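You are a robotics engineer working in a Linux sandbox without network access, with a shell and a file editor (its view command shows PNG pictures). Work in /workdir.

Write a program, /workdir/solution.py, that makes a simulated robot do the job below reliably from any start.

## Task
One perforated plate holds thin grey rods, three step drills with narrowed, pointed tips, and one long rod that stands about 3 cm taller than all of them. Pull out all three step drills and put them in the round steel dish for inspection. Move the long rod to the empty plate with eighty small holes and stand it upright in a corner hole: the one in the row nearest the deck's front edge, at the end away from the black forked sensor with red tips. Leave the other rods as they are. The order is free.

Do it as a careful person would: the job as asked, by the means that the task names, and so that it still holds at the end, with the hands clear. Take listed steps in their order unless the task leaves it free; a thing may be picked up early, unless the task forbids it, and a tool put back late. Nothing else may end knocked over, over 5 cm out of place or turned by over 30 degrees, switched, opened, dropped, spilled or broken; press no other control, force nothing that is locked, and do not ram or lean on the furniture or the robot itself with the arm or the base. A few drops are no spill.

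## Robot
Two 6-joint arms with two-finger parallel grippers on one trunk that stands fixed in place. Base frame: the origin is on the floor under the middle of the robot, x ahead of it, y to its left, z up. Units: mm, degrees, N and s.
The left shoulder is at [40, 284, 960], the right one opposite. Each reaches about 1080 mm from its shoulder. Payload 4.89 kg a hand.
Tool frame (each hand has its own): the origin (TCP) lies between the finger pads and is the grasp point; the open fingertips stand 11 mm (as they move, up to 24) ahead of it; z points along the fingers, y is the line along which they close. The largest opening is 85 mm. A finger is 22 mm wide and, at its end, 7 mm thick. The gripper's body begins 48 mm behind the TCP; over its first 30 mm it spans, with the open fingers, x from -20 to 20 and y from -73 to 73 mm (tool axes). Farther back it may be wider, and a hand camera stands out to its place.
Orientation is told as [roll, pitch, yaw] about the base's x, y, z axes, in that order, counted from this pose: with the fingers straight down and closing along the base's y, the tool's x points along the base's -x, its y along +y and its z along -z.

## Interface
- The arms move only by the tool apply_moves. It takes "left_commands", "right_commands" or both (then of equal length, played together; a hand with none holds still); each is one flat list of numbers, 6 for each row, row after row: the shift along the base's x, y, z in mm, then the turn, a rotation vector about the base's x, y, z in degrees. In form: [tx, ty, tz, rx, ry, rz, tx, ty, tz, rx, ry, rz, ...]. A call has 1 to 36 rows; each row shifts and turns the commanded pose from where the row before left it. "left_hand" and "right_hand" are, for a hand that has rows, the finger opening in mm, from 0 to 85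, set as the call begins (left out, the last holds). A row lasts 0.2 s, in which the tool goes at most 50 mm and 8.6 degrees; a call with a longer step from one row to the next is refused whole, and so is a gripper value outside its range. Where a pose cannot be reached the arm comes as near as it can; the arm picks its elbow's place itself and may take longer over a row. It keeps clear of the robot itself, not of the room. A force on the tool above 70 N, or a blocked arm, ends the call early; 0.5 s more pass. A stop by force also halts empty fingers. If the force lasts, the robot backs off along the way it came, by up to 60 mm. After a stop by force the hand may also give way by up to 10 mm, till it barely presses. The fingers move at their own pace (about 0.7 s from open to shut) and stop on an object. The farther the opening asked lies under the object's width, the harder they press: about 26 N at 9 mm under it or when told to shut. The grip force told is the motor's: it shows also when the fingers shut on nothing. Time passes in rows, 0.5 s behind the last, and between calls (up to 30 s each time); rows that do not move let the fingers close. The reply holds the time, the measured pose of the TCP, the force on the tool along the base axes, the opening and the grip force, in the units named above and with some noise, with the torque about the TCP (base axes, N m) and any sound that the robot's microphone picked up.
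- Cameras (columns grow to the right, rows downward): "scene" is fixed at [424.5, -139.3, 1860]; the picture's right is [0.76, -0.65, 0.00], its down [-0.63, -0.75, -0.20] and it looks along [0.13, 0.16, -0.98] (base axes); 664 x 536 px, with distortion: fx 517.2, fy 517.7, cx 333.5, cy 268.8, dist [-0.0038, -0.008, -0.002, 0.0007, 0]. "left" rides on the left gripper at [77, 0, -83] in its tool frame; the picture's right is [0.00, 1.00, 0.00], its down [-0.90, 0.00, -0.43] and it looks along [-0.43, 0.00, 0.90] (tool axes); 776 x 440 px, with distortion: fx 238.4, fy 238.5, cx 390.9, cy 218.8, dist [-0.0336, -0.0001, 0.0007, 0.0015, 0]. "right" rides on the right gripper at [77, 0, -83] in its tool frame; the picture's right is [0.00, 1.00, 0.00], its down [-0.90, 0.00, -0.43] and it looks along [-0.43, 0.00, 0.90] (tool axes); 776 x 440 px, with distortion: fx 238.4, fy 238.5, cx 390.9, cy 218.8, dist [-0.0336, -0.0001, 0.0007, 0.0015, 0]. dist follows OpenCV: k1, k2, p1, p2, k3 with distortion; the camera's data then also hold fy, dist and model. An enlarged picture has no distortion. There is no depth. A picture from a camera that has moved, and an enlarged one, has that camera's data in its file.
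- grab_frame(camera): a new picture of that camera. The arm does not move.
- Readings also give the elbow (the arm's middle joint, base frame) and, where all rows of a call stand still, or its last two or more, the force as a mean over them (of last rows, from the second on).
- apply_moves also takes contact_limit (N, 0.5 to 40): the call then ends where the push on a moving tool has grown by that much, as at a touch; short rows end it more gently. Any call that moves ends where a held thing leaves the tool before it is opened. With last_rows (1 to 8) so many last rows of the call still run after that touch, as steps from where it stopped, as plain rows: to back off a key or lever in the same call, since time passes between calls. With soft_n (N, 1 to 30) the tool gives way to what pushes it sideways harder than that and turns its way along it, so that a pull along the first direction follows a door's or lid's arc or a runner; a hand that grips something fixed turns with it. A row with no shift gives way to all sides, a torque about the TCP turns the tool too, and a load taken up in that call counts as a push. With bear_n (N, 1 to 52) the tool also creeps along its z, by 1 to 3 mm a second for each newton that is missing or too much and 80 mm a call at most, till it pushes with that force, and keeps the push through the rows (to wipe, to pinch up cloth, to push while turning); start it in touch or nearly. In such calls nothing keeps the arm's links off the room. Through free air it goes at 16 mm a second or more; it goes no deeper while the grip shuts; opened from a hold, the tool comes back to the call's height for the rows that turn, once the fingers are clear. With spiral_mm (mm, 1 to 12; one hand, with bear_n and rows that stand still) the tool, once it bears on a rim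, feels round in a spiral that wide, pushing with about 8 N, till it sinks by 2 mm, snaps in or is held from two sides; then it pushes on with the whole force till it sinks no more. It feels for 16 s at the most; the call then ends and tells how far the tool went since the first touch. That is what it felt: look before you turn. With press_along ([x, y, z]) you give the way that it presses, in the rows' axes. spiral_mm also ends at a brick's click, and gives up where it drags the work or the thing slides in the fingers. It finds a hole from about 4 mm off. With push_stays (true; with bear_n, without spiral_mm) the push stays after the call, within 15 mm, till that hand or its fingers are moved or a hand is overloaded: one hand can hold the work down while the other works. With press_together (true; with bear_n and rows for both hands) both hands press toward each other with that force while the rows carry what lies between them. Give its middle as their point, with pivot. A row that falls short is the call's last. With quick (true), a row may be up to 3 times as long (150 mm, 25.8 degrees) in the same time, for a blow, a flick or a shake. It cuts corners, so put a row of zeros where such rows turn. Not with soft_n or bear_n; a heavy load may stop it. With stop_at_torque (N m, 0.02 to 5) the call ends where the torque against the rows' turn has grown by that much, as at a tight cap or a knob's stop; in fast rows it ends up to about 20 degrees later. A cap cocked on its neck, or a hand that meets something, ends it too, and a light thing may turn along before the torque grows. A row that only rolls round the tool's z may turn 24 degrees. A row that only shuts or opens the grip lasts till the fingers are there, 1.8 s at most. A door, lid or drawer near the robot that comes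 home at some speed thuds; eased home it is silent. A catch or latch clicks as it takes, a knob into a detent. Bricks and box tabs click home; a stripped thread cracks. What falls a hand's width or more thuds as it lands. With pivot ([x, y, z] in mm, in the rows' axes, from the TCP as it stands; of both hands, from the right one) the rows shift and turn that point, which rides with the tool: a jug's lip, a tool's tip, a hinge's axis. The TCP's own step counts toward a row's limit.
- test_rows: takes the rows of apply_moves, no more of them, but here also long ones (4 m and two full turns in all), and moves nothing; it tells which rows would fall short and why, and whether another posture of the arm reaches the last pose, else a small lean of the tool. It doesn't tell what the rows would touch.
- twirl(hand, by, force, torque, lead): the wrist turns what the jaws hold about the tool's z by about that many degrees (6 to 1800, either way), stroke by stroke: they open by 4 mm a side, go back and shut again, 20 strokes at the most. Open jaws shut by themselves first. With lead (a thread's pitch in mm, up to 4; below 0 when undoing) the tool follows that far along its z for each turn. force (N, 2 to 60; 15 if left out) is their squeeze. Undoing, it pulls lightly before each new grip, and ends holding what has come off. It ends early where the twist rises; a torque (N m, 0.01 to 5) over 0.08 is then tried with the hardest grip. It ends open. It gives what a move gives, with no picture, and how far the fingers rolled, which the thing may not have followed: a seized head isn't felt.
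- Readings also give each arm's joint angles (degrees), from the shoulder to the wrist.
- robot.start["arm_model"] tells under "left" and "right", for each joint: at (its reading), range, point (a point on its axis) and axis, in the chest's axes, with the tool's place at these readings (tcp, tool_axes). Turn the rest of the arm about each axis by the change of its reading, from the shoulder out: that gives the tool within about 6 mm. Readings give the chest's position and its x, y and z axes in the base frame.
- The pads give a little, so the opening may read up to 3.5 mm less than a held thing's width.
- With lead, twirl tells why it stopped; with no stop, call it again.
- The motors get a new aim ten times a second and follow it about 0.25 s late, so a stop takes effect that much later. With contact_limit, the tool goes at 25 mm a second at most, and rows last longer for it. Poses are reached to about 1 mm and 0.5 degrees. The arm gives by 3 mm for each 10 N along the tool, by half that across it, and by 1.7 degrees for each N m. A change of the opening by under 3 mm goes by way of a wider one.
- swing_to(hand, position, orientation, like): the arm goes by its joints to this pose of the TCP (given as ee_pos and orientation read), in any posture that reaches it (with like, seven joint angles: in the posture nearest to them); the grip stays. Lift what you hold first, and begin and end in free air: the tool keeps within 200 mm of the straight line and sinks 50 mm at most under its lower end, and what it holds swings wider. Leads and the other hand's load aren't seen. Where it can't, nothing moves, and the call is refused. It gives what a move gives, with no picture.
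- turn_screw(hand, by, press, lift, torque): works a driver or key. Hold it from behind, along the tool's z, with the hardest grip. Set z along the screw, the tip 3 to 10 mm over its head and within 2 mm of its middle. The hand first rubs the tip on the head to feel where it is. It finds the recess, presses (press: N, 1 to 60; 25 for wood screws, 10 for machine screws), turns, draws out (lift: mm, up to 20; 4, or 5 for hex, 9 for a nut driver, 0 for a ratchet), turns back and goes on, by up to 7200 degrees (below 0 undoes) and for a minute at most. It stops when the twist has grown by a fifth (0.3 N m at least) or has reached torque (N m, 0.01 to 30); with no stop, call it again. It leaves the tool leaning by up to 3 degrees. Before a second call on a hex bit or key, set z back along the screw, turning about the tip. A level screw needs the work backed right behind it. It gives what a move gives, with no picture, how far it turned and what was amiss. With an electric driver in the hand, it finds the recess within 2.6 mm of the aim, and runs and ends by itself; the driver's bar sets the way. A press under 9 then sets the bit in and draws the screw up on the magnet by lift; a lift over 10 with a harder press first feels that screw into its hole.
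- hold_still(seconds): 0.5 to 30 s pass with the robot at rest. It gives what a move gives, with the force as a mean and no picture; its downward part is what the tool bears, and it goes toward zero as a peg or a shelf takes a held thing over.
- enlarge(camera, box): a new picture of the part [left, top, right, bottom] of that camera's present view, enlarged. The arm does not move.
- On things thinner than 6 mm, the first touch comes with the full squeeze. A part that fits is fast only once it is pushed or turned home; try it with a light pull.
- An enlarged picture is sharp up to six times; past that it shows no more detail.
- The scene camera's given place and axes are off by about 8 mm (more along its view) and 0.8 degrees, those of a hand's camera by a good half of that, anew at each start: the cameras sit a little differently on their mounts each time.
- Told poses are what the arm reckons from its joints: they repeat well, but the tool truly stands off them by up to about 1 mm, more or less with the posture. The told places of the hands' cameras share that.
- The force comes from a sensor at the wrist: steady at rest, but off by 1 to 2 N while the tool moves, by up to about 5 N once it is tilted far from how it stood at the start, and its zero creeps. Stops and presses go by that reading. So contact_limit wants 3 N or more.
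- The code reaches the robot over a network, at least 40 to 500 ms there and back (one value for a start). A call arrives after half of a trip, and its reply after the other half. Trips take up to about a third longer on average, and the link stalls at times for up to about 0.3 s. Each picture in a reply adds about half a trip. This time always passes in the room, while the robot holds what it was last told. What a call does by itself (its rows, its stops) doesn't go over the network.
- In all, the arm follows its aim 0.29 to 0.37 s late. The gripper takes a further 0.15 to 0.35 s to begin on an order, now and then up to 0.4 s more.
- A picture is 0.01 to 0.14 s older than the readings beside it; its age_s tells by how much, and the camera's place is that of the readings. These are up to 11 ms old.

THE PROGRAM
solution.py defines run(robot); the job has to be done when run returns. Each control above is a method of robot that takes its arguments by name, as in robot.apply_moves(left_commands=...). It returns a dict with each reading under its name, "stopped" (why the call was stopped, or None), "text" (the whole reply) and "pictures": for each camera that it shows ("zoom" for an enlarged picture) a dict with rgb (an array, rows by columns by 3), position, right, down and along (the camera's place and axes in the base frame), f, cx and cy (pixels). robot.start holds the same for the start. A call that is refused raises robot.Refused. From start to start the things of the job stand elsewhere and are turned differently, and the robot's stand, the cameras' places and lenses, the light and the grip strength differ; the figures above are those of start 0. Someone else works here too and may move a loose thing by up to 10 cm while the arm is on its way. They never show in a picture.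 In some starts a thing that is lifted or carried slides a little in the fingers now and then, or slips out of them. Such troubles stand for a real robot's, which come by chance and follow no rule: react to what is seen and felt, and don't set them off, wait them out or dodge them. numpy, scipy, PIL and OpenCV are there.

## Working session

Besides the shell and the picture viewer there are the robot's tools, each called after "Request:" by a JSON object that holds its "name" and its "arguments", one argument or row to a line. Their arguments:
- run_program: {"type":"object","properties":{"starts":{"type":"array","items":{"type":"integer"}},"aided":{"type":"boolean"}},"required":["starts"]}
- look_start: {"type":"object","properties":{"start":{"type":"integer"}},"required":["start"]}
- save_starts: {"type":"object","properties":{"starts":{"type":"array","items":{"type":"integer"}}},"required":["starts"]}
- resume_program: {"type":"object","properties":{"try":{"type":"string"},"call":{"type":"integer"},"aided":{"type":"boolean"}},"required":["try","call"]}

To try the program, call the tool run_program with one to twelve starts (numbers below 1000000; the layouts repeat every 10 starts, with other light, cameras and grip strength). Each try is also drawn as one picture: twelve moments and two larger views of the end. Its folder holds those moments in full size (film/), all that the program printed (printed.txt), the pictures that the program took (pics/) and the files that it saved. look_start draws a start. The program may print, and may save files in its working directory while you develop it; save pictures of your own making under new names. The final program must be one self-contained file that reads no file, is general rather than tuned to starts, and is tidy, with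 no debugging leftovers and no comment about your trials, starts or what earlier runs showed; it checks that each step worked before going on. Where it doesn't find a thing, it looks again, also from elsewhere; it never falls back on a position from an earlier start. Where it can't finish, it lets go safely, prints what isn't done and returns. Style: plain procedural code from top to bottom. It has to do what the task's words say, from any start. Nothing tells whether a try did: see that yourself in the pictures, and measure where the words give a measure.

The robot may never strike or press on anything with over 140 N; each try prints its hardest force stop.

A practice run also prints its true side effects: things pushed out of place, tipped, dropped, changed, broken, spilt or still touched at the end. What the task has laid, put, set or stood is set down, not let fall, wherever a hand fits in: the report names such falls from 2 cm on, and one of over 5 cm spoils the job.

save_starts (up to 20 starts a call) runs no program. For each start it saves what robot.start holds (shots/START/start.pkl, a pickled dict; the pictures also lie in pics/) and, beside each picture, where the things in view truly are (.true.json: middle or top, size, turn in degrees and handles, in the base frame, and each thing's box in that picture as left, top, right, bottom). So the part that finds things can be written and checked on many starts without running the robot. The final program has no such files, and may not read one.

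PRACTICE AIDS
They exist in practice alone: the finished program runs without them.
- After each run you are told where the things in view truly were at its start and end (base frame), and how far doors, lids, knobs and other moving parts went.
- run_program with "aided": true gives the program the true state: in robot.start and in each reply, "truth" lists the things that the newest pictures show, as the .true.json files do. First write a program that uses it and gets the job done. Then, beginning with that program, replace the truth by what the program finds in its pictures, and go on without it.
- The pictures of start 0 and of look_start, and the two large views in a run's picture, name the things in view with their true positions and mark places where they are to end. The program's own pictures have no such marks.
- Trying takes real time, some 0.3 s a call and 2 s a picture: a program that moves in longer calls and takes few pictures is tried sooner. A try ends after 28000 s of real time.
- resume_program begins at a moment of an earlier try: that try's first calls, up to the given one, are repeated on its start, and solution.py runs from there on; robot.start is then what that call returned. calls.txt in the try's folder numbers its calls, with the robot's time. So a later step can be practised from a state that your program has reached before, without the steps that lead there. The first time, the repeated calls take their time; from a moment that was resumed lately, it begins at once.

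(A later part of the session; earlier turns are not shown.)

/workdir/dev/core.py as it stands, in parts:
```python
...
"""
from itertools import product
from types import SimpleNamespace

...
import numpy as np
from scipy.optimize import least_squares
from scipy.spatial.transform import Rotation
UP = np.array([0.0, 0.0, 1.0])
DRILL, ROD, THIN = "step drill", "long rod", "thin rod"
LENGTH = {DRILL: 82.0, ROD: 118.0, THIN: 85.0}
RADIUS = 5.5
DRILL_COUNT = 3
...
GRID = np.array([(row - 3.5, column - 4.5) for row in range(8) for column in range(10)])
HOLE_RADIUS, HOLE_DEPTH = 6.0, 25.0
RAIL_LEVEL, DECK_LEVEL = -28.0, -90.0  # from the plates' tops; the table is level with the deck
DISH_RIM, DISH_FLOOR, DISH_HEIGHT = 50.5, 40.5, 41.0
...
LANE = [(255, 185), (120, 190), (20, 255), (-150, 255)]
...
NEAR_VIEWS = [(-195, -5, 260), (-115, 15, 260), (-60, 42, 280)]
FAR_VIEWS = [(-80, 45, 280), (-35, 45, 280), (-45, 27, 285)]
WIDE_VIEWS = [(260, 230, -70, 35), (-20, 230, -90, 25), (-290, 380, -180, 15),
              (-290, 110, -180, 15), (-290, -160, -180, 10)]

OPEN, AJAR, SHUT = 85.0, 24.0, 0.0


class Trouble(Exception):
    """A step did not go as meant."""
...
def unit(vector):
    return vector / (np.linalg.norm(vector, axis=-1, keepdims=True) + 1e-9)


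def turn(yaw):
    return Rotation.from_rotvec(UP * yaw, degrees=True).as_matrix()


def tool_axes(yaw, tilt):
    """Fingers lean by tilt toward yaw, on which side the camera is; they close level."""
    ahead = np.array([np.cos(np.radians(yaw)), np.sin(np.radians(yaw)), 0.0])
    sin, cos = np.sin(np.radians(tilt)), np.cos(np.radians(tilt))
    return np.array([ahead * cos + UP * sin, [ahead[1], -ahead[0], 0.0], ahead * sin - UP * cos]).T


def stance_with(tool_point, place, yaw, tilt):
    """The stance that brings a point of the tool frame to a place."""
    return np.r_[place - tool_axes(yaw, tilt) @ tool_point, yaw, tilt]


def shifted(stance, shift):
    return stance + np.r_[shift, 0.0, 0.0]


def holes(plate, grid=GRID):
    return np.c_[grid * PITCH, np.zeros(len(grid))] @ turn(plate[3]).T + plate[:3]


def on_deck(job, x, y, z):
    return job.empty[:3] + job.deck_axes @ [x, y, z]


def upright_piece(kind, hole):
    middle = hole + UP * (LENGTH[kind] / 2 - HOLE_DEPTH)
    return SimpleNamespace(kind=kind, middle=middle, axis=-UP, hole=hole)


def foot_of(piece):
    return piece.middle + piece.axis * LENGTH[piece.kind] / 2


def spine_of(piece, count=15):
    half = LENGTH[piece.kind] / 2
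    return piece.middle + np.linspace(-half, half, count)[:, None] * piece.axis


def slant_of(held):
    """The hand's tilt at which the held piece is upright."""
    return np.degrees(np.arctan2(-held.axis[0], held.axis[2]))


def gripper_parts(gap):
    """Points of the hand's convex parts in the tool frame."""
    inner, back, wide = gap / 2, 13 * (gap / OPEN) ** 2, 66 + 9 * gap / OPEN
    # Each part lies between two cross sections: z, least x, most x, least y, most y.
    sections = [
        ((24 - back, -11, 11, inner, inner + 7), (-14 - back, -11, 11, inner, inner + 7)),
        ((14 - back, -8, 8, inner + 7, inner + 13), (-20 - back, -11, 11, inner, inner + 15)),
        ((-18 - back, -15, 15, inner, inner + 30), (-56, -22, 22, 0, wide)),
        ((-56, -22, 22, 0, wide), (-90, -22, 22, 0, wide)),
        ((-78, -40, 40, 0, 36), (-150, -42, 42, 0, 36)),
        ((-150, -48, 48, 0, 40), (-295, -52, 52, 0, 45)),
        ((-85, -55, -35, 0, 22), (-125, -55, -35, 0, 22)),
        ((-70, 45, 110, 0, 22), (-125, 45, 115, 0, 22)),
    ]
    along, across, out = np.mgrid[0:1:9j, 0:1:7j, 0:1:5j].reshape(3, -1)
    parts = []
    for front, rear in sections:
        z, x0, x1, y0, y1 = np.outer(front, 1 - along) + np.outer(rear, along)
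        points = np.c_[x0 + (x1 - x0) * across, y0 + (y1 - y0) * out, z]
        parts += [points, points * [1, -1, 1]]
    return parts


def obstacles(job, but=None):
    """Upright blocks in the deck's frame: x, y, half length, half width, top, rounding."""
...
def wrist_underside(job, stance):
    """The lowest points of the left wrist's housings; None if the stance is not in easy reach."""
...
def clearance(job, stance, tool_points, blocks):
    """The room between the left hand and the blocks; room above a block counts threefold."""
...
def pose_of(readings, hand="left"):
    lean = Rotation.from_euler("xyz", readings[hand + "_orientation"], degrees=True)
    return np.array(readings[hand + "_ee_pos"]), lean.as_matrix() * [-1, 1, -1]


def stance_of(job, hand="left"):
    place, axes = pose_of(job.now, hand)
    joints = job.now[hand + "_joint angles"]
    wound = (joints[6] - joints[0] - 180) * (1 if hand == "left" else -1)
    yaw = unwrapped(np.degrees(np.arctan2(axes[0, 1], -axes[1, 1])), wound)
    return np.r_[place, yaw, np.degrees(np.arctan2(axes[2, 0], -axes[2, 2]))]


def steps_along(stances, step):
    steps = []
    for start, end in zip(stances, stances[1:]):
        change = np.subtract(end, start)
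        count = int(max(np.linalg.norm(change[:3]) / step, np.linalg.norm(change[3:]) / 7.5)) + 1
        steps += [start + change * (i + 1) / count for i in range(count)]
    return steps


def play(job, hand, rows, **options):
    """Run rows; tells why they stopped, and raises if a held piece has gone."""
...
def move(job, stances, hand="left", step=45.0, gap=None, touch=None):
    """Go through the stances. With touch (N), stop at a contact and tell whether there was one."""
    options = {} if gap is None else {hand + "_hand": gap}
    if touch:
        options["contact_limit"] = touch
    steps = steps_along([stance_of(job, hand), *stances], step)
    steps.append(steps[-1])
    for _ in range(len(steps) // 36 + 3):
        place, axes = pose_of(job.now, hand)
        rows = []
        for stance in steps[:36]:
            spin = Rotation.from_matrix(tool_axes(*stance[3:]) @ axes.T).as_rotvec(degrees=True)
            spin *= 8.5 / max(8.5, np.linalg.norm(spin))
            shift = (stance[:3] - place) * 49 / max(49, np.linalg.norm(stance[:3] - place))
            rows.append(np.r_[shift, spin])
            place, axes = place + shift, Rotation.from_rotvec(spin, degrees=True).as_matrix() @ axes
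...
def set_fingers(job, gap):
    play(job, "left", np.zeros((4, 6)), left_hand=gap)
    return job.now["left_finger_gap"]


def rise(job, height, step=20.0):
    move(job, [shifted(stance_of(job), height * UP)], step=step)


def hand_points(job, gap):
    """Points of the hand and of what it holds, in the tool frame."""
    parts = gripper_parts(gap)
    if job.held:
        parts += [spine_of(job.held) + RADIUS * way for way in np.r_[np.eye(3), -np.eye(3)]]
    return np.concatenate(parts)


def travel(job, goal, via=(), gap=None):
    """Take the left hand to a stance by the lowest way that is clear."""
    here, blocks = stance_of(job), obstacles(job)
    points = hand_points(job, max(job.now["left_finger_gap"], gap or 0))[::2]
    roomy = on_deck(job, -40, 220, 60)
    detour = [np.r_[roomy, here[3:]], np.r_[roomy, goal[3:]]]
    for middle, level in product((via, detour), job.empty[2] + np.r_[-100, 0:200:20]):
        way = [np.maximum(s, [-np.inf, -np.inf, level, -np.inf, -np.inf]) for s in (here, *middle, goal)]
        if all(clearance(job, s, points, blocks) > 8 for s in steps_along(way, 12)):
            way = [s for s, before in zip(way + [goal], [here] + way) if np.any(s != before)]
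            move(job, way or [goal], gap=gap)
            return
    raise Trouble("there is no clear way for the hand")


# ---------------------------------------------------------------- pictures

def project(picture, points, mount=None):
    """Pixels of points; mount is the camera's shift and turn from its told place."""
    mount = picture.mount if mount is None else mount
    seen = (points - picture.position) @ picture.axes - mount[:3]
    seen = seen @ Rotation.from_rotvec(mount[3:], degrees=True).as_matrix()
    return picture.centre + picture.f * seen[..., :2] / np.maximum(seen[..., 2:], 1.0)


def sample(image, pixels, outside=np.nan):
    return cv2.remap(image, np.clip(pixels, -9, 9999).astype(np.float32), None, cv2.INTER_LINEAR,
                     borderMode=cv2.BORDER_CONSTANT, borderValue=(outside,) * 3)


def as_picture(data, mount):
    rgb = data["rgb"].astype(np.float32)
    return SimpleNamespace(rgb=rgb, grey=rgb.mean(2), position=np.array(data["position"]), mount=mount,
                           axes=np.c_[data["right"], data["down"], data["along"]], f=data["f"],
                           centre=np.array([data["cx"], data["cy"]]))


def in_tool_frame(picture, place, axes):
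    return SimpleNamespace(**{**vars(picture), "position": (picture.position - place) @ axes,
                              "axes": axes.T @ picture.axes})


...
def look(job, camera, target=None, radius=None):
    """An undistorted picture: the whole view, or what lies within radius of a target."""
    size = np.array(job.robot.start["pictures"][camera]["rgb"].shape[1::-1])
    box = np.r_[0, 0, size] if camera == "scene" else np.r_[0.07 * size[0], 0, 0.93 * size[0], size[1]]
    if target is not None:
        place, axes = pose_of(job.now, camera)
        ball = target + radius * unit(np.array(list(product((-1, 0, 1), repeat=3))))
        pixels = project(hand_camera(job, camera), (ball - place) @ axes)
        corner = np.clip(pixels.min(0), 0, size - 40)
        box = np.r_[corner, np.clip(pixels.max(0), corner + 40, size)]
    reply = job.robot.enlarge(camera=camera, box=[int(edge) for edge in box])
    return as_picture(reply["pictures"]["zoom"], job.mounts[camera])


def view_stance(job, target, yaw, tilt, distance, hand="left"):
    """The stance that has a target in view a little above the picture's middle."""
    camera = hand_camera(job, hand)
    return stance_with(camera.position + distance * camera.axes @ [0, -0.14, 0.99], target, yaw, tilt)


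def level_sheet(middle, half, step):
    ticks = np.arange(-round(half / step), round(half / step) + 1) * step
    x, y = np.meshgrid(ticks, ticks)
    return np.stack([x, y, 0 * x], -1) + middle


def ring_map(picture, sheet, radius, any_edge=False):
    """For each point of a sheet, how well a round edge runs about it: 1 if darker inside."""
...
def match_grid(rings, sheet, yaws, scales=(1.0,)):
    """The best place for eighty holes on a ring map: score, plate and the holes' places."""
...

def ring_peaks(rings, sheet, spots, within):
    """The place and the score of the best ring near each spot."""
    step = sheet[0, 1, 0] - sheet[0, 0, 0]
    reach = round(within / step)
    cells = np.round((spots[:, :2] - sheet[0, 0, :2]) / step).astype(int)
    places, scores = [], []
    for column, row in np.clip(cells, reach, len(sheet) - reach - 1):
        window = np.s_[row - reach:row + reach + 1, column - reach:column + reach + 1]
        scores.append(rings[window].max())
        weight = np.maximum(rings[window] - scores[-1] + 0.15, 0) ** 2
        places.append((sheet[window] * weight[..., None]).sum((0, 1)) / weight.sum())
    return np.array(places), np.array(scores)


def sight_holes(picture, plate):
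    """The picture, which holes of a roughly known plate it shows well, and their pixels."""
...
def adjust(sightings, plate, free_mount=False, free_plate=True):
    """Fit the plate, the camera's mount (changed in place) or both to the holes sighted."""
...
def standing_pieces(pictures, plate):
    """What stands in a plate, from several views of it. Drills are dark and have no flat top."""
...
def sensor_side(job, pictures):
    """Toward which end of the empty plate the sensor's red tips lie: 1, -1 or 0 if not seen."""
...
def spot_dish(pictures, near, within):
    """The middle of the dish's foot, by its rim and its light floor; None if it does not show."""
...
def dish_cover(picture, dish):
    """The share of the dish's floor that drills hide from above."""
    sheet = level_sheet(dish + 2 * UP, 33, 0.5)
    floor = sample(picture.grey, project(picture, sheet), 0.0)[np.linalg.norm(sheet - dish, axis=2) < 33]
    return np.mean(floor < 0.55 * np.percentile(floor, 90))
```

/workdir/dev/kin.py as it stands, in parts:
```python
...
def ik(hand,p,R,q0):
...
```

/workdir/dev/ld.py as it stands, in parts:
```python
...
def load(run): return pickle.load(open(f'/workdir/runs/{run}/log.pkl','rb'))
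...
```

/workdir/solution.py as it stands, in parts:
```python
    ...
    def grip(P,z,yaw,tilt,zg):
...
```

```bash
cd /workdir/dev && python - <<'E'
s=open('core.py').read()
def rep(a,b):
    global s
    assert s.count(a)==1,(s.count(a),a)
    s=s.replace(a,b)
rep("""WIDE_VIEWS = [(260, 230, -70, 35), (-20, 230, -90, 25), (-290, 380, -180, 15),
              (-290, 110, -180, 15), (-290, -160, -180, 10)]

OPEN, AJAR, SHUT = 85.0, 24.0, 0.0
""","""WIDE_VIEWS = [(-290, -160, -180, 10), (-290, 110, -180, 15), (-290, 380, -180, 15),
              (-20, 230, -90, 25), (260, 230, -70, 35)]
# High stances of the left and the right hand for a first look round.
LOOKOUTS = [((700, 230, 1200, -180, 0), (360, -540, 1180, 250, -45)),
            ((620, -80, 1220, -180, 10), (360, -640, 1180, 250, -45)),
            ((560, 380, 1220, -90, 25), (360, -640, 1180, 250, -45))]

OPEN, AJAR, SHUT = 85.0, 24.0, 0.0
FINGERTIP, PAD_HALF_WIDTH = 24.0, 11.0
LONGEST_SLIDE = 50.0
""")
a=s.index("def hand_points"); b=s.index("# ---------------------------------------------------------------- pictures")
s=s[:a]+'''def travel(job, goal, via=(), gap=None):
    """Take the left hand to a stance by the lowest way that is clear, even if its load has slid."""
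    here, blocks = stance_of(job), obstacles(job)
    points = np.concatenate(gripper_parts(max(job.now["left_finger_gap"], gap or 0)))[::2]
    if job.held:
        points = np.r_[points, spine_of(job.held), spine_of(job.held) + LONGEST_SLIDE * job.held.axis]
    roomy = on_deck(job, -60, 240, 60)
    detour = [np.r_[roomy, here[3:]], np.r_[roomy, goal[3:]]]
    for middle, level in product((via, detour), job.empty[2] + np.r_[-100, 0:220:20]):
        way = [shifted(stance, max(level - stance[2], 0) * UP) for stance in (here, *middle, goal)]
        if all(clearance(job, shifted(stance, -8 * UP), points, blocks) > 8 for stance in steps_along(way, 12)):
            move(job, [*way, goal], gap=gap)
            return
    raise Trouble("there is no clear way for the hand")


'''+s[b:]
rep("""        count = int(max(np.linalg.norm(change[:3]) / step, np.linalg.norm(change[3:]) / 7.5)) + 1
        steps += [start + change * (i + 1) / count for i in range(count)]
    return steps
""","""        count = int(np.ceil(max(np.linalg.norm(change[:3]) / step, np.linalg.norm(change[3:]) / 7.5)))
        steps += [start + change * (i + 1) / count for i in range(count)]
    return steps + [np.array(stances[-1], float)]
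""")
rep("    steps.append(steps[-1])\n","")
rep("""    reply = job.robot.enlarge(camera=camera, box=[int(edge) for edge in box])
    return as_picture(reply["pictures"]["zoom"], job.mounts[camera])
""","""    job.now.update(job.robot.enlarge(camera=camera, box=[int(edge) for edge in box]))
    return as_picture(job.now["pictures"]["zoom"], job.mounts[camera])
""")
rep('''def ring_peaks(''','''def spot_plate(pictures, near, within, levels=(0,), apart=0):
    """The rough place of the plate whose holes show best, at least apart from near."""
    matches = []
    for picture, level in product(pictures, levels):
        sheet = level_sheet(near + level * UP, within, 1.5)
        rings = ring_map(picture, sheet, HOLE_RADIUS) * (np.linalg.norm(sheet - near, axis=2) >= apart)
        matches.append(match_grid(rings, sheet, range(-44, 45, 2)))
    score, plate, _ = max(matches, key=lambda match: match[0])
    if score < 0.45:
        raise Trouble("a plate with eighty holes was not found")
    return plate


def ring_peaks(''')
s+='''

# ---------------------------------------------------------------- pieces out of their holes

def unlike(first, second):
    """How clearly two colour images differ at each point, from 0 to 1."""
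    share = np.abs(first - second).max(-1) / ((first + second).mean(-1) / 2 + 25)
    return np.clip((share - 0.06) / 0.12, 0, 1)


def hidden_by(picture, bodies):
    """An image that is 1 where convex bodies, given by their points, lie in a picture."""
    mask = np.zeros_like(picture.grey)
    for body in bodies:
        body = body[(body - picture.position) @ picture.axes[:, 2] > 20]
        if len(body):
            cv2.fillConvexPoly(mask, cv2.convexHull(project(picture, body).astype(np.int32)), 1)
    return cv2.dilate(mask, np.ones((7, 7), np.uint8))


def best_bar(signs, sheet, length, angles, allowed=1.0):
    """Score, middle and axis of the bar that best fills the signs on a sheet and leaves none round it."""
    across, down = sheet[0, 1] - sheet[0, 0], sheet[1, 0] - sheet[0, 0]
    step = np.linalg.norm(across)
    x, y, _ = np.moveaxis(level_sheet(0, length / 2 + 16, step), -1, 0)
    bars = []
    for cos, sin in zip(np.cos(np.radians(angles)), np.sin(np.radians(angles))):
        outside = np.maximum(abs(x * cos + y * sin) - length / 2, abs(y * cos - x * sin) - RADIUS)
        inner, whole = (np.clip((margin - outside) / 3 + 0.5, 0, 1) for margin in (0, 6))
        pattern = (1.7 * inner - 0.7 * whole) / inner.sum()
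        scores = cv2.filter2D(signs.astype(np.float32), -1, pattern, borderType=cv2.BORDER_CONSTANT)
        _, score, _, (column, row) = cv2.minMaxLoc(scores * allowed)
        bars.append((score, sheet[row, column].copy(), unit(across * cos + down * sin)))
    return max(bars, key=lambda bar: bar[0])


def fit_held(first, second, held):
    """The piece between the pads, as what has moved with the hand between two side views."""
    sheet = level_sheet(np.array([0.0, 30.0, 0.0]), 140, 0.7)[..., [0, 2, 1]]
    pixels = [project(picture, sheet) for picture in (first, second)]
    (before, behind_after), (behind_before, after) = (
        [cv2.GaussianBlur(sample(picture.rgb, place, 0.0), (0, 0), 1) for place in pixels]
        for picture in (first, second))
    signs = np.minimum(unlike(before, behind_before), unlike(after, behind_after))
    signs = (0.2 + 0.8 * signs) * (1 - unlike(before, after))
    hand = [sample(hidden_by(picture, gripper_parts(2 * RADIUS)), place, 1.0)
            for picture, place in zip((first, second), pixels)]
    signs[np.minimum(*hand) > 0] = 0.2
    length = LENGTH[held.kind]
    in_reach = np.linalg.norm(sheet - 10 * UP, axis=2) < length / 2 + 15
    score, middle, axis = best_bar(signs, sheet, length, 90 + slant_of(held) + np.arange(-60, 61), in_reach)
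    off_pads = np.linalg.norm(np.cross(middle - 10 * UP, axis))
    if score < 0.2 or off_pads > 22:
        raise Trouble(f"the {held.kind} does not show between the fingers")
    return SimpleNamespace(kind=held.kind, middle=middle, axis=axis)


def changes(job, station, picture):
    """Where a picture differs from the station's first one, but for the hand and known things."""
    rows, columns = np.indices(picture.grey.shape)
    rays = np.dstack([(np.dstack([columns, rows]) - picture.centre) / picture.f, np.ones_like(rows)])
    pixels = project(station.first, picture.position + 300 * rays @ picture.axes.T, np.zeros(6))
    old, new = (cv2.GaussianBlur(rgb, (0, 0), 1) for rgb in (sample(station.first.rgb, pixels), picture.rgb))
    old *= np.nanmedian((new + 5) / (old + 5), axis=(0, 1))
    nearest = np.clip(new, cv2.erode(old, None), cv2.dilate(old, None))
    place, axes = pose_of(job.now)
    circle = np.array([turn(angle)[0] for angle in range(0, 360, 20)])
    bodies = [part @ axes.T + place for part in gripper_parts(OPEN)[:8]]
    cylinders = [(piece.hole, RADIUS + 2, LENGTH[piece.kind] - HOLE_DEPTH) for piece in job.once_standing]
    cylinders += [(dish, DISH_RIM + 2, DISH_HEIGHT) for dish in (job.first_dish, job.dish)]
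    bodies += [foot + np.r_[radius * circle, radius * circle + height * UP] for foot, radius, height in cylinders]
    return np.nan_to_num(unlike(new, nearest)) * (1 - hidden_by(picture, bodies))


def fit_fallen(job, views, kind):
    """The fallen piece that explains the changes in several views best, and its score."""
    length = LENGTH[kind]
    views = [(picture, cv2.GaussianBlur(changed, (0, 0), 1.5)) for picture, changed in views]

    def piece_at(x, y, heading, z, pitch):
        axis = turn(heading) @ [np.cos(np.radians(pitch)), 0, np.sin(np.radians(pitch))]
        return SimpleNamespace(kind=kind, middle=np.array([x, y, z]), axis=axis, hole=None)

    def misfit(free, *fixed):
        piece = piece_at(*free, *fixed)
        along, aside = np.meshgrid(np.arange(-length / 2 - 11, length / 2 + 12, 2), [-10, -8, -4, -2, 0, 2, 4, 8, 10])
        inner = (abs(along) < length / 2) & (abs(aside) < RADIUS)
        total = 0.0
        for picture, changed in views:
            across = unit(np.cross(piece.axis, piece.middle - picture.position))
            points = piece.middle + along[..., None] * piece.axis + aside[..., None] * across
            total += np.sum(sample(changed, project(picture, points), 0.0) * (1.7 * inner - 0.7))
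        return -total / inner.sum()

    def refined(free, fixed):
        corners = free + np.r_[np.zeros((1, len(free))), 5 * np.eye(len(free))]
        fit = minimize(misfit, free, fixed, "Nelder-Mead", options={"initial_simplex": corners, "xatol": 0.2, "fatol": 0.01})
        return -fit.fun * (1.0 if fixed else 0.9), piece_at(*fit.x, *fixed)

    fits = []
    for level in (DECK_LEVEL, DECK_LEVEL + 20, RAIL_LEVEL - 20, RAIL_LEVEL, RAIL_LEVEL / 2, 0, 25):
        sheet = level_sheet(on_deck(job, 0, 100, level + RADIUS), 560, 2.0)
        signs = sum(sample(changed, project(picture, sheet), 0.0) for picture, changed in views)
        _, (x, y, z), axis = best_bar(signs, sheet, length, range(0, 180, 6))
        heading = np.degrees(np.arctan2(axis[1], axis[0]))
        fits += [refined([x, y, heading, z, pitch], ()) for pitch in (-25, 0, 25)]
        if level in (DECK_LEVEL, RAIL_LEVEL, 0):
            fits.append(refined([x, y, heading], (z, 0)))
    return max(fits, key=lambda fit: fit[0])


# ---------------------------------------------------------------- looking round

def visit(job, station):
    """Go to a station; the first time, keep its whole view to tell later what has changed."""
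    move(job, [station.stance], gap=OPEN)
    if station.first is None:
        station.first = look(job, "left")


def stations_for(job, views):
    stances = [view_stance(job, *view) for view in views]
    return [SimpleNamespace(stance=stance, first=None) for stance in stances
            if wrist_underside(job, stance) is not None]


def plate_pictures(job, stations, plate):
    if len(stations) < 2:
        raise Trouble("a plate is out of reach")
    pictures = []
    for station in stations:
        visit(job, station)
        pictures.append(look(job, "left", plate[:3] + 20 * UP, 135))
    return pictures


def read_full_plate(job):
    """Find anew where the plate with the rods is; tells what stands in it."""
    pictures = plate_pictures(job, job.far, job.full)
    job.full = adjust([sight_holes(picture, job.full) for picture in pictures], job.full)
    return standing_pieces(pictures, job.full)


def read_empty_plate(job):
    """Find anew where the empty plate is; tells what stands in it."""
    pictures = plate_pictures(job, job.near, job.empty)
    sightings = []
    for picture in pictures:
        sightings.append(sight_holes(picture, job.empty))
        job.empty = adjust(sightings, job.empty, free_mount=not job.once_standing)
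    return standing_pieces(pictures, job.empty)


def goal_hole(job):
    return holes(job.empty, GRID[:1] * [1, job.sensor_side])[0]


def survey(job, left_lookout, right_lookout):
    """Find the plates, the sensor, the dish and the pieces, and calibrate the hands' cameras."""
    job.mounts = {camera: np.zeros(6) for camera in ("left", "right", "scene")}
    move(job, [right_lookout], "right")
    move(job, [left_lookout], gap=OPEN)
    overviews = [look(job, "left"), look(job, "scene")]
    ahead = job.now["chest position"] + np.array([750.0, 0.0, -70.0])
    job.empty = spot_plate(overviews, ahead, 450, levels=(-40, -20, 0, 20, 40))
    job.deck_axes = turn(job.empty[3])
    move(job, [np.r_[on_deck(job, -320, -540, 270), right_lookout[3:]]], "right")

    job.near = stations_for(job, [(job.empty[:3], *view) for view in NEAR_VIEWS])
    if len(read_empty_plate(job)) > 3:
        raise Trouble("the empty plate was not found")
    right_view = look(job, "right", job.empty[:3], 130)
    adjust([sight_holes(right_view, job.empty)], job.empty, free_mount=True, free_plate=False)
    job.sensor_side = sensor_side(job, [station.first for station in job.near])
    if not job.sensor_side:
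        raise Trouble("the forked sensor was not found")

    job.wide = stations_for(job, [(on_deck(job, x, y, DECK_LEVEL), yaw, tilt, 360) for x, y, yaw, tilt in WIDE_VIEWS])
    for station in job.wide:
        visit(job, station)
    overviews += [station.first for station in job.wide]
    job.dish = job.first_dish = spot_dish(overviews, on_deck(job, -250, 100, DECK_LEVEL), 480)
    if job.dish is None:
        raise Trouble("the dish was not found")

    job.full = spot_plate(overviews + [job.near[-1].first], job.empty[:3], 400, apart=125)
    job.deck_axes = turn((job.empty[3] + job.full[3]) / 2)
    job.far = stations_for(job, [(job.full[:3] + 20 * UP, *view) for view in FAR_VIEWS])
    standing = read_full_plate(job)
    job.deck_axes = turn((job.empty[3] + job.full[3]) / 2)
    job.staying = [piece for piece in standing if piece.kind == THIN]
    job.pieces = [piece for piece in standing if piece.kind != THIN]
    if sorted(piece.kind for piece in job.pieces) != sorted(job.to_do):
        raise Trouble("three step drills and one long rod were not made out")
    job.once_standing = list(job.pieces)


def missing(job):
    return Counter(job.to_do) - Counter(piece.kind for piece in job.pieces)


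def check_empty_plate(job):
    """Tick off the long rod if it stands in its hole; any other piece there is to be picked again."""
    for piece in read_empty_plate(job):
        job.once_standing.append(piece)
        if piece.kind == ROD and ROD in job.to_do and np.linalg.norm(piece.hole - goal_hole(job)) < 5:
            job.to_do.remove(ROD)
            job.staying.append(piece)
        elif piece.kind in missing(job):
            job.pieces.append(piece)


def find_dish(job):
    """Look for the dish where it last was; tells whether the left camera saw it still there."""
    for camera, within in (("left", 140), ("right", 140), ("scene", 480)):
        dish = spot_dish([look(job, camera)], job.dish, within)
        if dish is not None:
            moved, job.dish = np.linalg.norm(dish - job.dish), dish
            return camera == "left" and moved < 10
    raise Trouble("the dish was not found")


def check_dish(job):
    """Look into the dish from above, and tick off a drill if it holds one more than before."""
    for _ in range(3):
        travel(job, view_stance(job, job.dish, -180, 15, 250), gap=OPEN)
        if find_dish(job):
            break
    cover = dish_cover(look(job, "left", job.dish, 70), job.dish)
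    if DRILL in missing(job) and cover > job.cover + 0.04:
        job.to_do.remove(DRILL)
    job.cover = cover


def search(job):
    """Look for pieces that are not accounted for: in the holes, in the dish, then all round."""
    job.pieces = []
    for piece in read_full_plate(job):
        if piece.kind in missing(job):
            job.pieces.append(piece)
            job.once_standing.append(piece)
    if missing(job):
        check_empty_plate(job)
    if missing(job):
        check_dish(job)
    if not missing(job):
        return
    back_off(job)
    views = []
    for station in job.wide + job.far + job.near[::-1]:
        visit(job, station)
        picture = look(job, "left")
        views.append((picture, changes(job, station, picture)))
    for kind in sorted(missing(job).elements(), key=LENGTH.get, reverse=True):
        score, piece = fit_fallen(job, views, kind)
        if score > 0.5:
            job.pieces.append(piece)
            body = np.concatenate([spine_of(piece) + 8 * way for way in np.r_[np.eye(3), -np.eye(3)]])
            views = [(picture, changed * (1 - hidden_by(picture, [body]))) for picture, changed in views]


# ---------------------------------------------------------------- handling

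def back_off(job):
    rise(job, max(job.empty[2] + 150 - stance_of(job)[2], 0))


def can_stand(held):
    return 35 < slant_of(held) < 76


def grips(piece):
    """Ways to take a piece: merit, stance, finger opening and how the piece will sit in the fingers."""
    if abs(piece.axis[2]) > 0.97:
        turns, tilts, alongs = [(yaw, 0) for yaw in range(-180, 1, 2)], range(50, 76, 5), (8, 12)
    else:
        heading = np.degrees(np.arctan2(piece.axis[1], piece.axis[0]))
        turns = product(heading + np.arange(-360, 181, 180), (0, -15, 15, -30, 30))
        tilts, alongs = range(-45, 56, 5), (0, -10, 10, -20, 20, -30, 30)
    # The bite is how far the fingertips reach past the piece's axis.
    bites = (17, 9.5, 6, 3.5) if piece.kind == ROD else (9.5, 6, 3.5)
    for (yaw, skew), tilt, along, bite in product(turns, tilts, alongs, bites):
        axis = piece.axis @ tool_axes(yaw, tilt)
        sense = -np.sign(axis[0])
        if abs(axis[0]) > 0.55:
            pinch = UP * (FINGERTIP - (bite - PAD_HALF_WIDTH * abs(axis[2])) / abs(axis[0]))
            held = SimpleNamespace(kind=piece.kind, middle=pinch + along * sense * axis, axis=sense * axis)
            stance = stance_with(pinch, piece.middle - along * sense * piece.axis, yaw + skew, tilt)
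            merit = 0.3 * bite - 0.1 * abs(along) - 0.1 * abs(skew)
            merit -= 0.03 * abs(slant_of(held) - (65 if piece.kind == ROD else 90))
            merit -= 5 * (piece.kind == ROD and not can_stand(held))
            yield merit, stance, AJAR + abs(skew) / 2, held


def plan_grip(job, piece):
    """The best way to take a piece, its merit raised by the room that it leaves; None if none fits."""
    blocks, best = obstacles(job, but=piece), None
    for merit, stance, gap, held in sorted(grips(piece), key=lambda grip: -grip[0]):
        if best and merit + 7.5 < best[0]:
            break
        if wrist_underside(job, shifted(stance, 110 * UP)) is not None:
            room = clearance(job, stance, np.concatenate(gripper_parts(gap)), blocks)
            merit += min(room, 6) + 0.05 * room
            if room > 1.5 and (not best or merit > best[0]):
                best = merit, stance, gap, held, piece
    return best


def pick(job):
    """Take up the piece that is easiest to get at."""
    plans = [plan for plan in (plan_grip(job, piece) for piece in job.pieces) if plan]
    if not plans:
        job.staying += job.pieces
        job.pieces = []
        raise Trouble("the fingers cannot get at what is left")
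    _, stance, gap, held, piece = max(plans, key=lambda plan: plan[0])
    travel(job, shifted(stance, 110 * UP), gap=gap)
    job.pieces = [other for other in job.pieces if other is not piece]
    job.searched = False
    if move(job, [stance if piece.hole is not None else shifted(stance, -4 * UP)], step=4, touch=5):
        if stance_of(job)[2] > stance[2] + 4:
            raise Trouble(f"the hand met something on its way to the {piece.kind}")
        rise(job, 1)
    if not 5.5 < set_fingers(job, SHUT) < 13:
        set_fingers(job, gap)
        raise Trouble(f"the fingers did not shut on the {piece.kind}")
    job.held = held
    if move(job, [shifted(stance_of(job), 35 * UP)], step=5, touch=15):
        release(job)
        raise Trouble(f"the {piece.kind} is stuck")
    rise(job, 70)


def release(job):
    job.held = None
    set_fingers(job, 20)
    rise(job, 100)


def measure_held(job):
    """See from the side how the piece sits in the fingers."""
    here = stance_of(job)
    aside = tool_axes(*here[3:]) @ np.cross(job.held.axis, [0, 1, 0])
    pictures = []
    for stance in (shifted(here, 25 * aside), here):
        move(job, [stance])
        pictures.append(in_tool_frame(look(job, "right", here[:3], 140), *pose_of(job.now)))
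    job.held = fit_held(*pictures, job.held)


def level_stance(job, place):
    """The stance that has the held piece about level, its middle over a place and its lowest point as high."""
    tilt = np.clip(slant_of(job.held) - 90, -25, 25)
    dip = abs(tool_axes(-180, tilt)[2] @ job.held.axis) * LENGTH[job.held.kind] / 2 + RADIUS
    return stance_with(job.held.middle, place + dip * UP, -180, tilt)


def upright_stance(job, height):
    """The stance that has the held piece upright with its foot so high over the goal hole."""
    return stance_with(foot_of(job.held), goal_hole(job) + height * UP, -65, slant_of(job.held))


def put_in_dish(job):
    """Carry the held drill over the bare deck to the dish, and lower it until it touches down."""
    here = stance_of(job)
    lane = [on_deck(job, x, y, 0) for x, y in LANE if x < (here[:3] - job.empty[:3]) @ job.deck_axes[:, 0] + 60]
    side = 1 if (lane[-1] if lane else here)[1] > job.dish[1] else -1
    beside = level_stance(job, job.dish + [0, 110 * side, DISH_HEIGHT + 45])
    via = np.linspace(here, beside, len(lane))
    via[:, :2] = np.reshape(lane, (-1, 3))[:, :2]
    travel(job, beside, via)
    measure_held(job)
    berth = np.array([0, (-12, 12, 0)[job.to_do.count(DRILL) - 1], 0])
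    for _ in range(4):
        travel(job, level_stance(job, job.dish + berth + (DISH_HEIGHT + 20) * UP))
        if find_dish(job):
            break
    else:
        raise Trouble("the dish does not show from above")
    move(job, [level_stance(job, job.dish + berth + (DISH_HEIGHT + 15) * UP)])
    floor = level_stance(job, job.dish + berth)
    move(job, [floor], step=2.5, touch=4)
    if stance_of(job)[2] > floor[2] + DISH_HEIGHT - 12:
        raise Trouble("the step drill did not go into the dish")
    release(job)
    check_dish(job)


def stand_rod(job):
    """Feel the held rod into its hole, down to the bottom."""
    if can_stand(job.held):
        travel(job, upright_stance(job, LONGEST_SLIDE + 20))
        measure_held(job)
    if not can_stand(job.held):
        lay_aside(job)
        return
    move(job, [upright_stance(job, 40)], step=15)
    seat = upright_stance(job, -HOLE_DEPTH)
    move(job, [shifted(seat, -2 * UP)], step=3, touch=4)
    if abs(stance_of(job)[2] - seat[2] - HOLE_DEPTH) < 20:
        play(job, "left", np.zeros((5, 6)), bear_n=6, spiral_mm=5, press_along=[0, 0, -1])
    if stance_of(job)[2] > seat[2] + 8:
        raise Trouble("the long rod did not go into its hole")
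    release(job)
    back_off(job)
    check_empty_plate(job)


def lay_aside(job):
    """Lay the held piece on the bare deck."""
    spot = on_deck(job, -40, 290, DECK_LEVEL)
    travel(job, level_stance(job, spot + 70 * UP))
    move(job, [level_stance(job, spot)], step=3, touch=4)
    release(job)


def attempt(job, step, *arguments):
    """Run a step; tells whether it went as meant, and prints why if not."""
    try:
        step(job, *arguments)
    except (Trouble, job.robot.Refused) as trouble:
        print(f"{step.__name__}: {trouble}")
        return False
    return True


def run(robot):
    job = SimpleNamespace(robot=robot, now=dict(robot.start), to_do=[ROD] + [DRILL] * DRILL_COUNT, held=None,
                          pieces=[], staying=[], once_standing=[], cover=0.03, searched=True)
    if any(attempt(job, survey, *lookouts) for lookouts in LOOKOUTS):
        for _ in range(MOST_STEPS):
            if job.held:
                step = stand_rod if job.held.kind == ROD else put_in_dish
            elif missing(job) and not job.searched:
                step, job.searched = search, True
            elif job.pieces:
                step = pick
            else:
                break
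            if not attempt(job, step) or not job.held:
                attempt(job, back_off)
        if job.held:
            attempt(job, lay_aside)
            attempt(job, back_off)
    for kind in job.to_do:
        print("Not done:", "the long rod does not stand in its hole" if kind == ROD else "a step drill is not in the dish")
    if not job.to_do:
        print("Done: the three step drills lie in the dish and the long rod stands in its hole.")
'''
rep("from itertools import product\n","from collections import Counter\nfrom functools import lru_cache\nfrom itertools import product\n")
rep("import least_squares","import least_squares, minimize")
rep("def gripper_parts","@lru_cache\ndef gripper_parts")
rep("LONGEST_SLIDE = 50.0\n","LONGEST_SLIDE = 50.0\nMOST_STEPS = 40\n")
open('main.py','w').write(s)
E
cat > wrap.py <<'E'

# ======================= dev only
import builtins, pickle, time, traceback, copy
np.set_printoptions(precision=1, suppress=True, linewidth=200, legacy='1.25')
_f = open('log.txt', 'w'); _P = []; _J = []
def _log(*a): builtins.print(*a, file=_f, flush=True)
def print(*a): builtins.print(*a); _log('PRINT', *a)
_N = {'step drill': DRILL, 'long carbide rod': ROD}
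def _truth(job): return [t for t in job.now.get('truth', []) if t['name'] in _N]
def _near(job):
    p, R = pose_of(job.now); T = _truth(job)
    if not T: return ''
    t = min(T, key=lambda t: np.linalg.norm(p - t['centre']))
    return f"{t['name'][:4]} {(t['centre'] - p) @ R} tilt {t['tilt']}" if np.linalg.norm(p - t['centre']) < 130 else ''
def _slim(p): return SimpleNamespace(**{**vars(p), 'rgb': p.rgb.astype(np.uint8), 'grey': None})
def _state(job): return copy.deepcopy({k: v for k, v in vars(job).items() if k not in ('robot', 'now', 'near', 'far', 'wide')})
def _hook(name, after=None, enter=False):
    f = globals()[name]
    def g(*a, **k):
        t = time.process_time()
        if enter: _log('>>', name); _J[:] = [a[0]]; _S.append(name)
        try: r = f(*a, **k)
        finally:
            if enter: _S.pop()
        if after: after(r, *a, **k)
        if time.process_time() - t > 3 and not enter: _log('   cpu', name, round(time.process_time() - t, 1))
        return r
    g.__name__ = name; globals()[name] = g
_S = []
def _played(r, job, hand, rows, **o):
    n = job.now
    _log('  ', hand[0], n['t'], len(rows), stance_of(job, hand), 'gap', n['left_finger_gap'], o or '', (r or '')[:110], n.get('heard', ''), _near(job))
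def _looked(r, job, camera, target=None, radius=None):
    _P.append(dict(tag='/'.join(_S), camera=camera, zoom=target is not None, pic=_slim(r), now={k: v for k, v in job.now.items() if k != 'pictures'}, job=_state(job)))
def _measured(r, job):
    p, R = pose_of(job.now)
    _log('MEASURED', job.held.middle, 'slant', round(slant_of(job.held), 1), 'tilt', round(np.degrees(np.arccos(-(R @ job.held.axis)[2])), 1), 'true', _near(job))
def _pieces(r, job, *a):
    T = _truth(job) or [t for t in job.robot.start.get('truth', []) if t['name'] in _N]
    _log('FOUND', 'D', job.empty, 'C', job.full, 'dish', job.dish, 'mounts', job.mounts['left'], job.mounts['right'], 'thin', len(job.staying))
    for p in job.pieces: _log('FOUND  ', p.kind, p.middle, 10 * p.axis, *[(t['centre'], t['tilt'], t.get('yaw', t.get('turn'))) for t in sorted(T, key=lambda t: np.linalg.norm(p.middle - t['centre']))[:1]])
_hook('play', _played); _hook('look', _looked); _hook('measure_held', _measured, True); _hook('survey', _pieces, True); _hook('search', _pieces, True)
for _n in ('pick', 'put_in_dish', 'stand_rod', 'lay_aside', 'check_empty_plate'): _hook(_n, None, True)
_hook('check_dish', lambda r, job: _log('COVER', round(job.cover, 2), job.to_do), True)
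_hook('find_dish', lambda r, job: _log('DISH', r, job.dish, [t['centre'] for t in job.now.get('truth', []) if t['name'] == 'weighing dish']))
_hook('plan_grip', lambda r, job, p: _log('PLAN', p.kind, p.middle, r and (round(r[0], 1), r[1], r[2], r[3].middle, round(slant_of(r[3])))))
_hook('best_bar', lambda r, *a: _log('   bar', round(r[0], 2), r[1], 10 * r[2]))
_hook('fit_fallen', lambda r, *a: _log('FALLEN', round(r[0], 2), r[1].middle, 10 * r[1].axis))
for _n in ('spot_plate', 'spot_dish', 'standing_pieces', 'fit_held', 'travel'): _hook(_n)
_run = run
def run(robot):
    try: _run(robot)
    except Exception: _log('CRASH', traceback.format_exc()); raise
    finally: pickle.dump(_P, open('log.pkl', 'wb'))
E
cat main.py wrap.py > ../solution.py; python -c "import main"
```

```text
(no output)
```

```bash
cd /workdir/dev && cat > t5.py <<'E'
from main import *
import pickle,time
np.set_printoptions(precision=1,suppress=True,linewidth=200,legacy='1.25')
S=pickle.load(open('/workdir/shots/0/start.pkl','rb'))
def mk(s,dx=0):
    job=SimpleNamespace(robot=SimpleNamespace(start=S),now=dict(S),held=None,mounts={c:np.zeros(6) for c in('left','right','scene')},empty=np.array([674+dx,6+s,890,.8]),full=np.array([898.+dx,s,890,-1]),deck_axes=np.eye(3),dish=np.array([420,-120,800.]),sensor_side=1)
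    H=holes(job.full); job.staying=[upright_piece(THIN,H[i]) for i in [*range(10),19]]
    job.pieces=[upright_piece(k,H[i]) for k,i in((DRILL,74),(DRILL,73),(ROD,72),(DRILL,70))]
    return job
if __name__=='__main__':
  for s,dx in ((-50,0),(50,0),(-100,0),(0,50),(0,-50)):
    job=mk(s,dx)
    print(s,dx,len(stations_for(job,[(job.empty[:3],*v) for v in NEAR_VIEWS])),len(stations_for(job,[(job.full[:3]+20*UP,*v) for v in FAR_VIEWS])),len(stations_for(job,[(on_deck(job,x,y,-90),a,b,360) for x,y,a,b in WIDE_VIEWS])))
    while job.pieces:
        t=time.time(); plans=[p for p in (plan_grip(job,p) for p in job.pieces) if p]
        if not plans: print('none'); break
        b=max(plans,key=lambda p:p[0]); print('  ',[round(p[0],1) for p in plans],b[4].kind,b[1],b[3].middle,round(clearance(job,b[1],np.concatenate(gripper_parts(24)),obstacles(job,b[4])),1),round(time.time()-t,1))
        job.pieces=[p for p in job.pieces if p is not b[4]]
  for st in stations_for(job,[(job.empty[:3],*v) for v in NEAR_VIEWS]+[(on_deck(job,x,y,-90),a,b,360) for x,y,a,b in WIDE_VIEWS]+[(job.full[:3]+20*UP,*v) for v in FAR_VIEWS]): print(st.stance)
E
python t5.py
```

```text
-50 0 3 3 5
   [7.8, 3.6] step drill [955.2 -43.2 920.1 -78.   70. ] [-7.5  0.  20.6] 6.1 11.3
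   [7.3] step drill [954.4 -60.5 920.1 -76.   70. ] [-7.5  0.  20.6] 5.6 8.0
   [10.8] long rod [954.9 -85.2 936.4 -70.   65. ] [-7.3  0.  13.8] 10.6 3.3
   [7.6] step drill [ 950.7 -113.1  923.7  -66.    60. ] [-6.9  0.  23.4] 9.6 1.1
50 0 3 3 5
   [7.8, 6.6, 4.5] step drill [956.4  57.  920.1 -82.   70. ] [-7.5  0.  20.6] 7.1 15.3
   [7.8, 8.9] long rod [957.2  15.3 936.4 -84.   65. ] [-7.3  0.  13.8] 4.4 8.1
   [8.4, 2.2] step drill [957.3  40.  921.9 -86.   65. ] [-7.3  0.  22. ] 21.3 5.0
   [8.8] step drill [955.2 -11.7 921.9 -82.   65. ] [-7.3  0.  22. ] 30.0 0.5
-100 0 3 3 5
   [6.7] step drill [950.5 -91.1 921.4 -66.   70. ] [-7.5  0.  24.4] 6.1 8.2
   [6.7] step drill [ 950.8 -108.   921.4  -68.    70. ] [-7.5  0.  24.4] 6.5 5.2
   [10.6] long rod [ 952.9 -136.3  936.4  -56.    65. ] [-7.3  0.  13.8] 6.6 1.6
   [2.0] step drill [ 944.1 -160.   927.2  -54.    60. ] [-6.9  0.  30.3] 2.5 1.0
0 50 3 3 5
   [6.7] step drill [1000.5    8.9  921.4  -66.    70. ] [-7.5  0.  24.4] 6.1 9.1
   [5.5] step drill [997.2  -7.4 929.7 -60.   55. ] [-6.6  0.  32. ] 7.0 6.5
   [10.6] long rod [1002.9  -36.3  936.4  -56.    65. ] [-7.3  0.  13.8] 6.6 2.2
   [3.8] step drill [992.5 -61.8 933.7 -48.   55. ] [-9.8  0.  34.3] 4.8 1.4
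0 -50 3 3 5
   [7.8, 7.6, 8.2] long rod [908.1 -27.2 939.9 -90.   65. ] [-7.3  0.  22. ] 5.9 12.2
   [7.8, 7.6, 2.2] step drill [907.    7.1 920.1 -84.   70. ] [-7.5  0.  20.6] 7.6 8.5
   [8.8, 2.2] step drill [909.6 -10.  921.9 -94.   65. ] [-7.3  0.  22. ] 30.0 4.7
   [8.8] step drill [908.1 -61.6 921.9 -92.   65. ] [-7.3  0.  22. ] 30.0 0.5
[ 609.7    9.1 1054.7 -195.    -5. ]
[ 642.7   44.3 1049.7 -115.    15. ]
[ 565.3  109.3 1031.1  -60.    42. ]
[ 349.7 -154.8 1062.  -180.    10. ]
[ 372.5  115.2 1059.6 -180.    15. ]
[ 372.5  385.2 1059.6 -180.    15. ]
[ 604.8  319.  1049.   -90.    25. ]
[ 842.   353.7 1030.8  -70.    35. ]
[ 826.9  124.3 1044.7  -80.    45. ]
[ 745.2   72.9 1044.7  -35.    45. ]
[ 792.6   56.5 1082.   -45.    27. ]
```

```bash
cd /workdir/dev && cat > ed.py <<'E'
class Ed:
    def __init__(s,p='/workdir/dev/main.py'): s.p=p; s.t=open(p).read()
    def __enter__(s): return s
    def __call__(s,a,b):
        assert s.t.count(a)==1,(s.t.count(a),a)
        s.t=s.t.replace(a,b)
    def between(s,a,b,new):
        i=s.t.index(a); j=s.t.index(b,i); s.t=s.t[:i]+new+s.t[j:]
    def __exit__(s,e,*a):
        if e is None: open(s.p,'w').write(s.t)
E
python - <<'E'
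from ed import Ed
with Ed() as r:
    r("134.0, 242.0, 100.0, 806.0","134.0, 242.0, 100.0, 810.0")
    r("""            pinch = UP * (FINGERTIP - (bite - PAD_HALF_WIDTH * abs(axis[2])) / abs(axis[0]))
""","""            line = UP * (FINGERTIP - (bite - PAD_HALF_WIDTH * abs(axis[2])) / abs(axis[0]))
            line = line + np.linspace(-PAD_HALF_WIDTH, PAD_HALF_WIDTH, 23)[:, None] * axis / axis[0]
            pinch = line[line[:, 2] < FINGERTIP].mean(0)
""")
E
python - <<'E'
from t5 import *
import kin
job=mk(-50); p=job.pieces[3]; job.pieces=[p]
for yaw,tilt in ((-65,65),(-60,65),(-70,65),(-65,60),(-70,70)):
    st=stance_with(np.array([0,0,18.]),np.r_[p.middle[:2],914],yaw,tilt)
    q,e=kin.ik('left',st[:3],tool_axes(*st[3:]),[10,50,0,40,150,90,st[3]+190])
    B=obstacles(job,p); c=[clearance(job,st,np.concatenate(gripper_parts(24)),b[None]) for b in B]
    print(st,q,wrist_underside(job,st) is None,wrist_underside(job,shifted(st,110*UP)) is None,min(c),B[np.argmin(c)],[round(clearance(job,st,g,B),1) for g in gripper_parts(24)[::2]])
E
cat main.py wrap.py > ../solution.py
```

```text
[ 950.6 -113.7  921.6  -65.    65. ] [ 13.8  78.5   0.   26.3 158.3  45.1 152.3] False False -2.013598710905806 [164.5  72.5   0.    0.   60.    5.5] [18.9, 18.9, 18.9, 7.9, 9.4, -2.0, 18.9, 18.9]
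[ 949.4 -114.3  921.6  -60.    65. ] [ 14.8  76.5   0.   31.2 164.2  50.  156.9] False False -2.747335055022171 [181.9  72.1   0.    0.   60.    5.5] [24.6, 24.6, 18.6, 3.8, 2.1, -2.7, 18.7, 24.6]
[ 952.  -113.1  921.6  -70.    65. ] [ 13.   81.4   0.   19.7 150.6  40.6 147. ] False True 1.879090272088411 [181.9  72.1   0.    0.   60.    5.5] [14.3, 14.3, 14.3, 14.3, 7.8, 1.9, 14.3, 14.3]
[ 951.  -114.3  923.   -65.    60. ] [ 14.4  76.7   0.   26.2 150.6  48.  148.7] False False 9.683008835836132 [163.  -13.5   0.    0.   60.    5.5] [30.0, 30.0, 21.9, 9.7, 17.9, 19.3, 28.3, 30.0]
[ 951.8 -112.6  920.2  -70.    70. ] [ 12.6  85.1   0.   16.1 157.2  37.6 151.8] False True -1.2477341319438509 [181.9  72.1   0.    0.   60.    5.5] [4.4, 4.4, 4.4, 4.4, 4.4, -1.2, 4.4, 4.4]
```

Request:
{"name": "run_program", "arguments": {
  "starts": [0],
  "aided": true
}}

```text
start 0: the program ran to its end; ended at 145 s after 79 calls; force stops 0; side effects: drill is still touched; picture: runs/005_start0/film.png
truly, at the start (base frame, mm): step drill middle [958.0, -79.0, 906.0], turned 10.0 degrees; weighing dish middle [420.0, -121.0, 820.0], turned 38.0 degrees; step drill middle [959.0, -10.0, 906.0], turned -90.0 degrees; step drill middle [958.0, -27.0, 906.0], turned -40.0 degrees; long carbide rod middle [958.0, -44.0, 924.0], turned -90.0 degrees; plate D row 1 hole 10 top [614.0, -72.0, 865.0], turned -89.0 degrees; green start button middle [536.0, -385.0, 850.0], slid to -0.0 (shut 0.0, open 4.0); black stop button middle [536.0, -435.0, 850.0], slid to -0.0 (shut 0.0, open 4.0); blue count clear button middle [536.0, -485.0, 850.0], slid to -0.0 (shut 0.0, open 4.0); console emergency stop middle [519.0, -600.0, 935.0], slid to 0.0 (shut 0.0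, open 8.0); cell light switch middle [531.0, -556.0, 852.0], turned to 90.0 degrees (shut 0.0, open 90.0); eighty-hole perforated plate middle [674.0, 6.0, 876.0], turned -89.0 degrees; thin carbide rod middle [836.0, -76.0, 907.0], turned -117.0 degrees; main switch middle [531.0, -631.0, 852.0], turned to 90.0 degrees (shut 0.0, open 90.0); thin carbide rod middle [836.0, -59.0, 907.0], turned -154.0 degrees; thin carbide rod middle [836.0, -42.0, 907.0], turned 169.0 degrees
truly, at the end (base frame, mm): step drill middle [958.0, -79.0, 906.0], turned 10.0 degrees; weighing dish middle [420.0, -121.0, 820.0], turned 38.0 degrees; step drill middle [959.0, -11.0, 1026.0], turned -90.0 degrees; step drill middle [958.0, -27.0, 906.0], turned -40.0 degrees; long carbide rod middle [958.0, -44.0, 924.0], turned -90.0 degrees; plate D row 1 hole 10 top [614.0, -72.0, 865.0], turned -89.0 degrees; eighty-hole perforated plate middle [898.0, 0.0, 876.0], turned -91.0 degrees; thin carbide rod middle [837.0, 9.0, 907.0], turned 58.0 degrees; thin carbide rod middle [838.0, 27.0, 907.0], turned 21.0 degrees; thin carbide rod middle [837.0, -8.0, 907.0], turned 95.0 degrees; thin carbide rod middle [856.0, 78.0, 907.0], turned -90.0 degrees; thin carbide rod middle [838.0, 44.0, 907.0], turned -16.0 degrees; thin carbide rod middle [837.0, -25.0, 907.0], turned 132.0 degrees; thin carbide rod middle [838.0, 61.0, 907.0], turned -53.0 degrees; thin carbide rod middle [836.0, -42.0, 907.0], turned 169.0 degrees; thin carbide rod middle [838.0, 78.0, 907.0], turned -90.0 degrees
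truly, parts that move: green start button slides from 0 (shut) to 4 (open) mm: -0 at the start, -0 to -0 on the way, -0 at the end; black stop button slides from 0 (shut) to 4 (open) mm: -0 at the start, -0 to -0 on the way, -0 at the end; blue count clear button slides from 0 (shut) to 4 (open) mm: -0 at the start, -0 to -0 on the way, -0 at the end; console emergency stop slides from 0 (shut) to 8 (open) mm: 0 at the start, 0 to 0 on the way, 0 at the end; cell light switch turns from 0 (shut) to 90 (open) degrees: 90 at the start, 90 to 90 on the way, 90 at the end; main switch turns from 0 (shut) to 90 (open) degrees: 90 at the start, 90 to 90 on the way, 90 at the end; jaws drawer slides from 0 (shut) to 420 (open) mm: 0 at the start, 0 to 0 on the way, 0 at the end
put_in_dish: there is no clear way for the hand
put_in_dish: there is no clear way for the hand
put_in_dish: there is no clear way for the hand
put_in_dish: there is no clear way for the hand
put_in_dish: there is no clear way for the hand
put_in_dish: there is no clear way for the hand
put_in_dish: there is no clear way for the hand
put_in_dish: there is no clear way for the hand
put_in_dish: there is no clear way for the hand
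put_in_dish: there is no clear way for the hand
put_in_dish: there is no clear way for the hand
put_in_dish: there is no clear way for the hand
put_in_dish: there is no clear way for the hand
put_in_dish: there is no clear way for the hand
put_in_dish: there is no clear way for the hand
put_in_dish: there is no clear way for the hand
put_in_dish: there is no clear way for the hand
put_in_dish: there is no clear way for the hand
put_in_dish: there is no clear way for the hand
put_in_dish: there is no clear way for the hand
put_in_dish: there is no clear way for the hand
put_in_dish: there is no clear way for the hand
put_in_dish: there is no clear way for the hand
put_in_dish: there is no clear way for the hand
put_in_dish: there is no clear way for the hand
put_in_dish: there is no clear way for the hand
put_in_dish: there is no clear way for the hand
put_in_dish: there is no clear way for the hand
put_in_dish: there is no clear way for the hand
put_in_dish: there is no clear way for the hand
put_in_dish: there is no clear way for the hand
put_in_dish: there is no clear way for the hand
put_in_dish: there is no clear way for the hand
put_in_dish: there is no clear way for the hand
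put_in_dish: there is no clear way for the hand
put_in_dish: there is no clear way for the hand
put_in_dish: there is no clear way for the hand
put_in_dish: there is no clear way for the hand
put_in_dish: there is no clear way for the hand
lay_aside: there is no clear way for the hand
Not done: the long rod does not stand in its hole
Not done: a step drill is not in the dish
Not done: a step drill is not in the dish
Not done: a step drill is not in the dish
```

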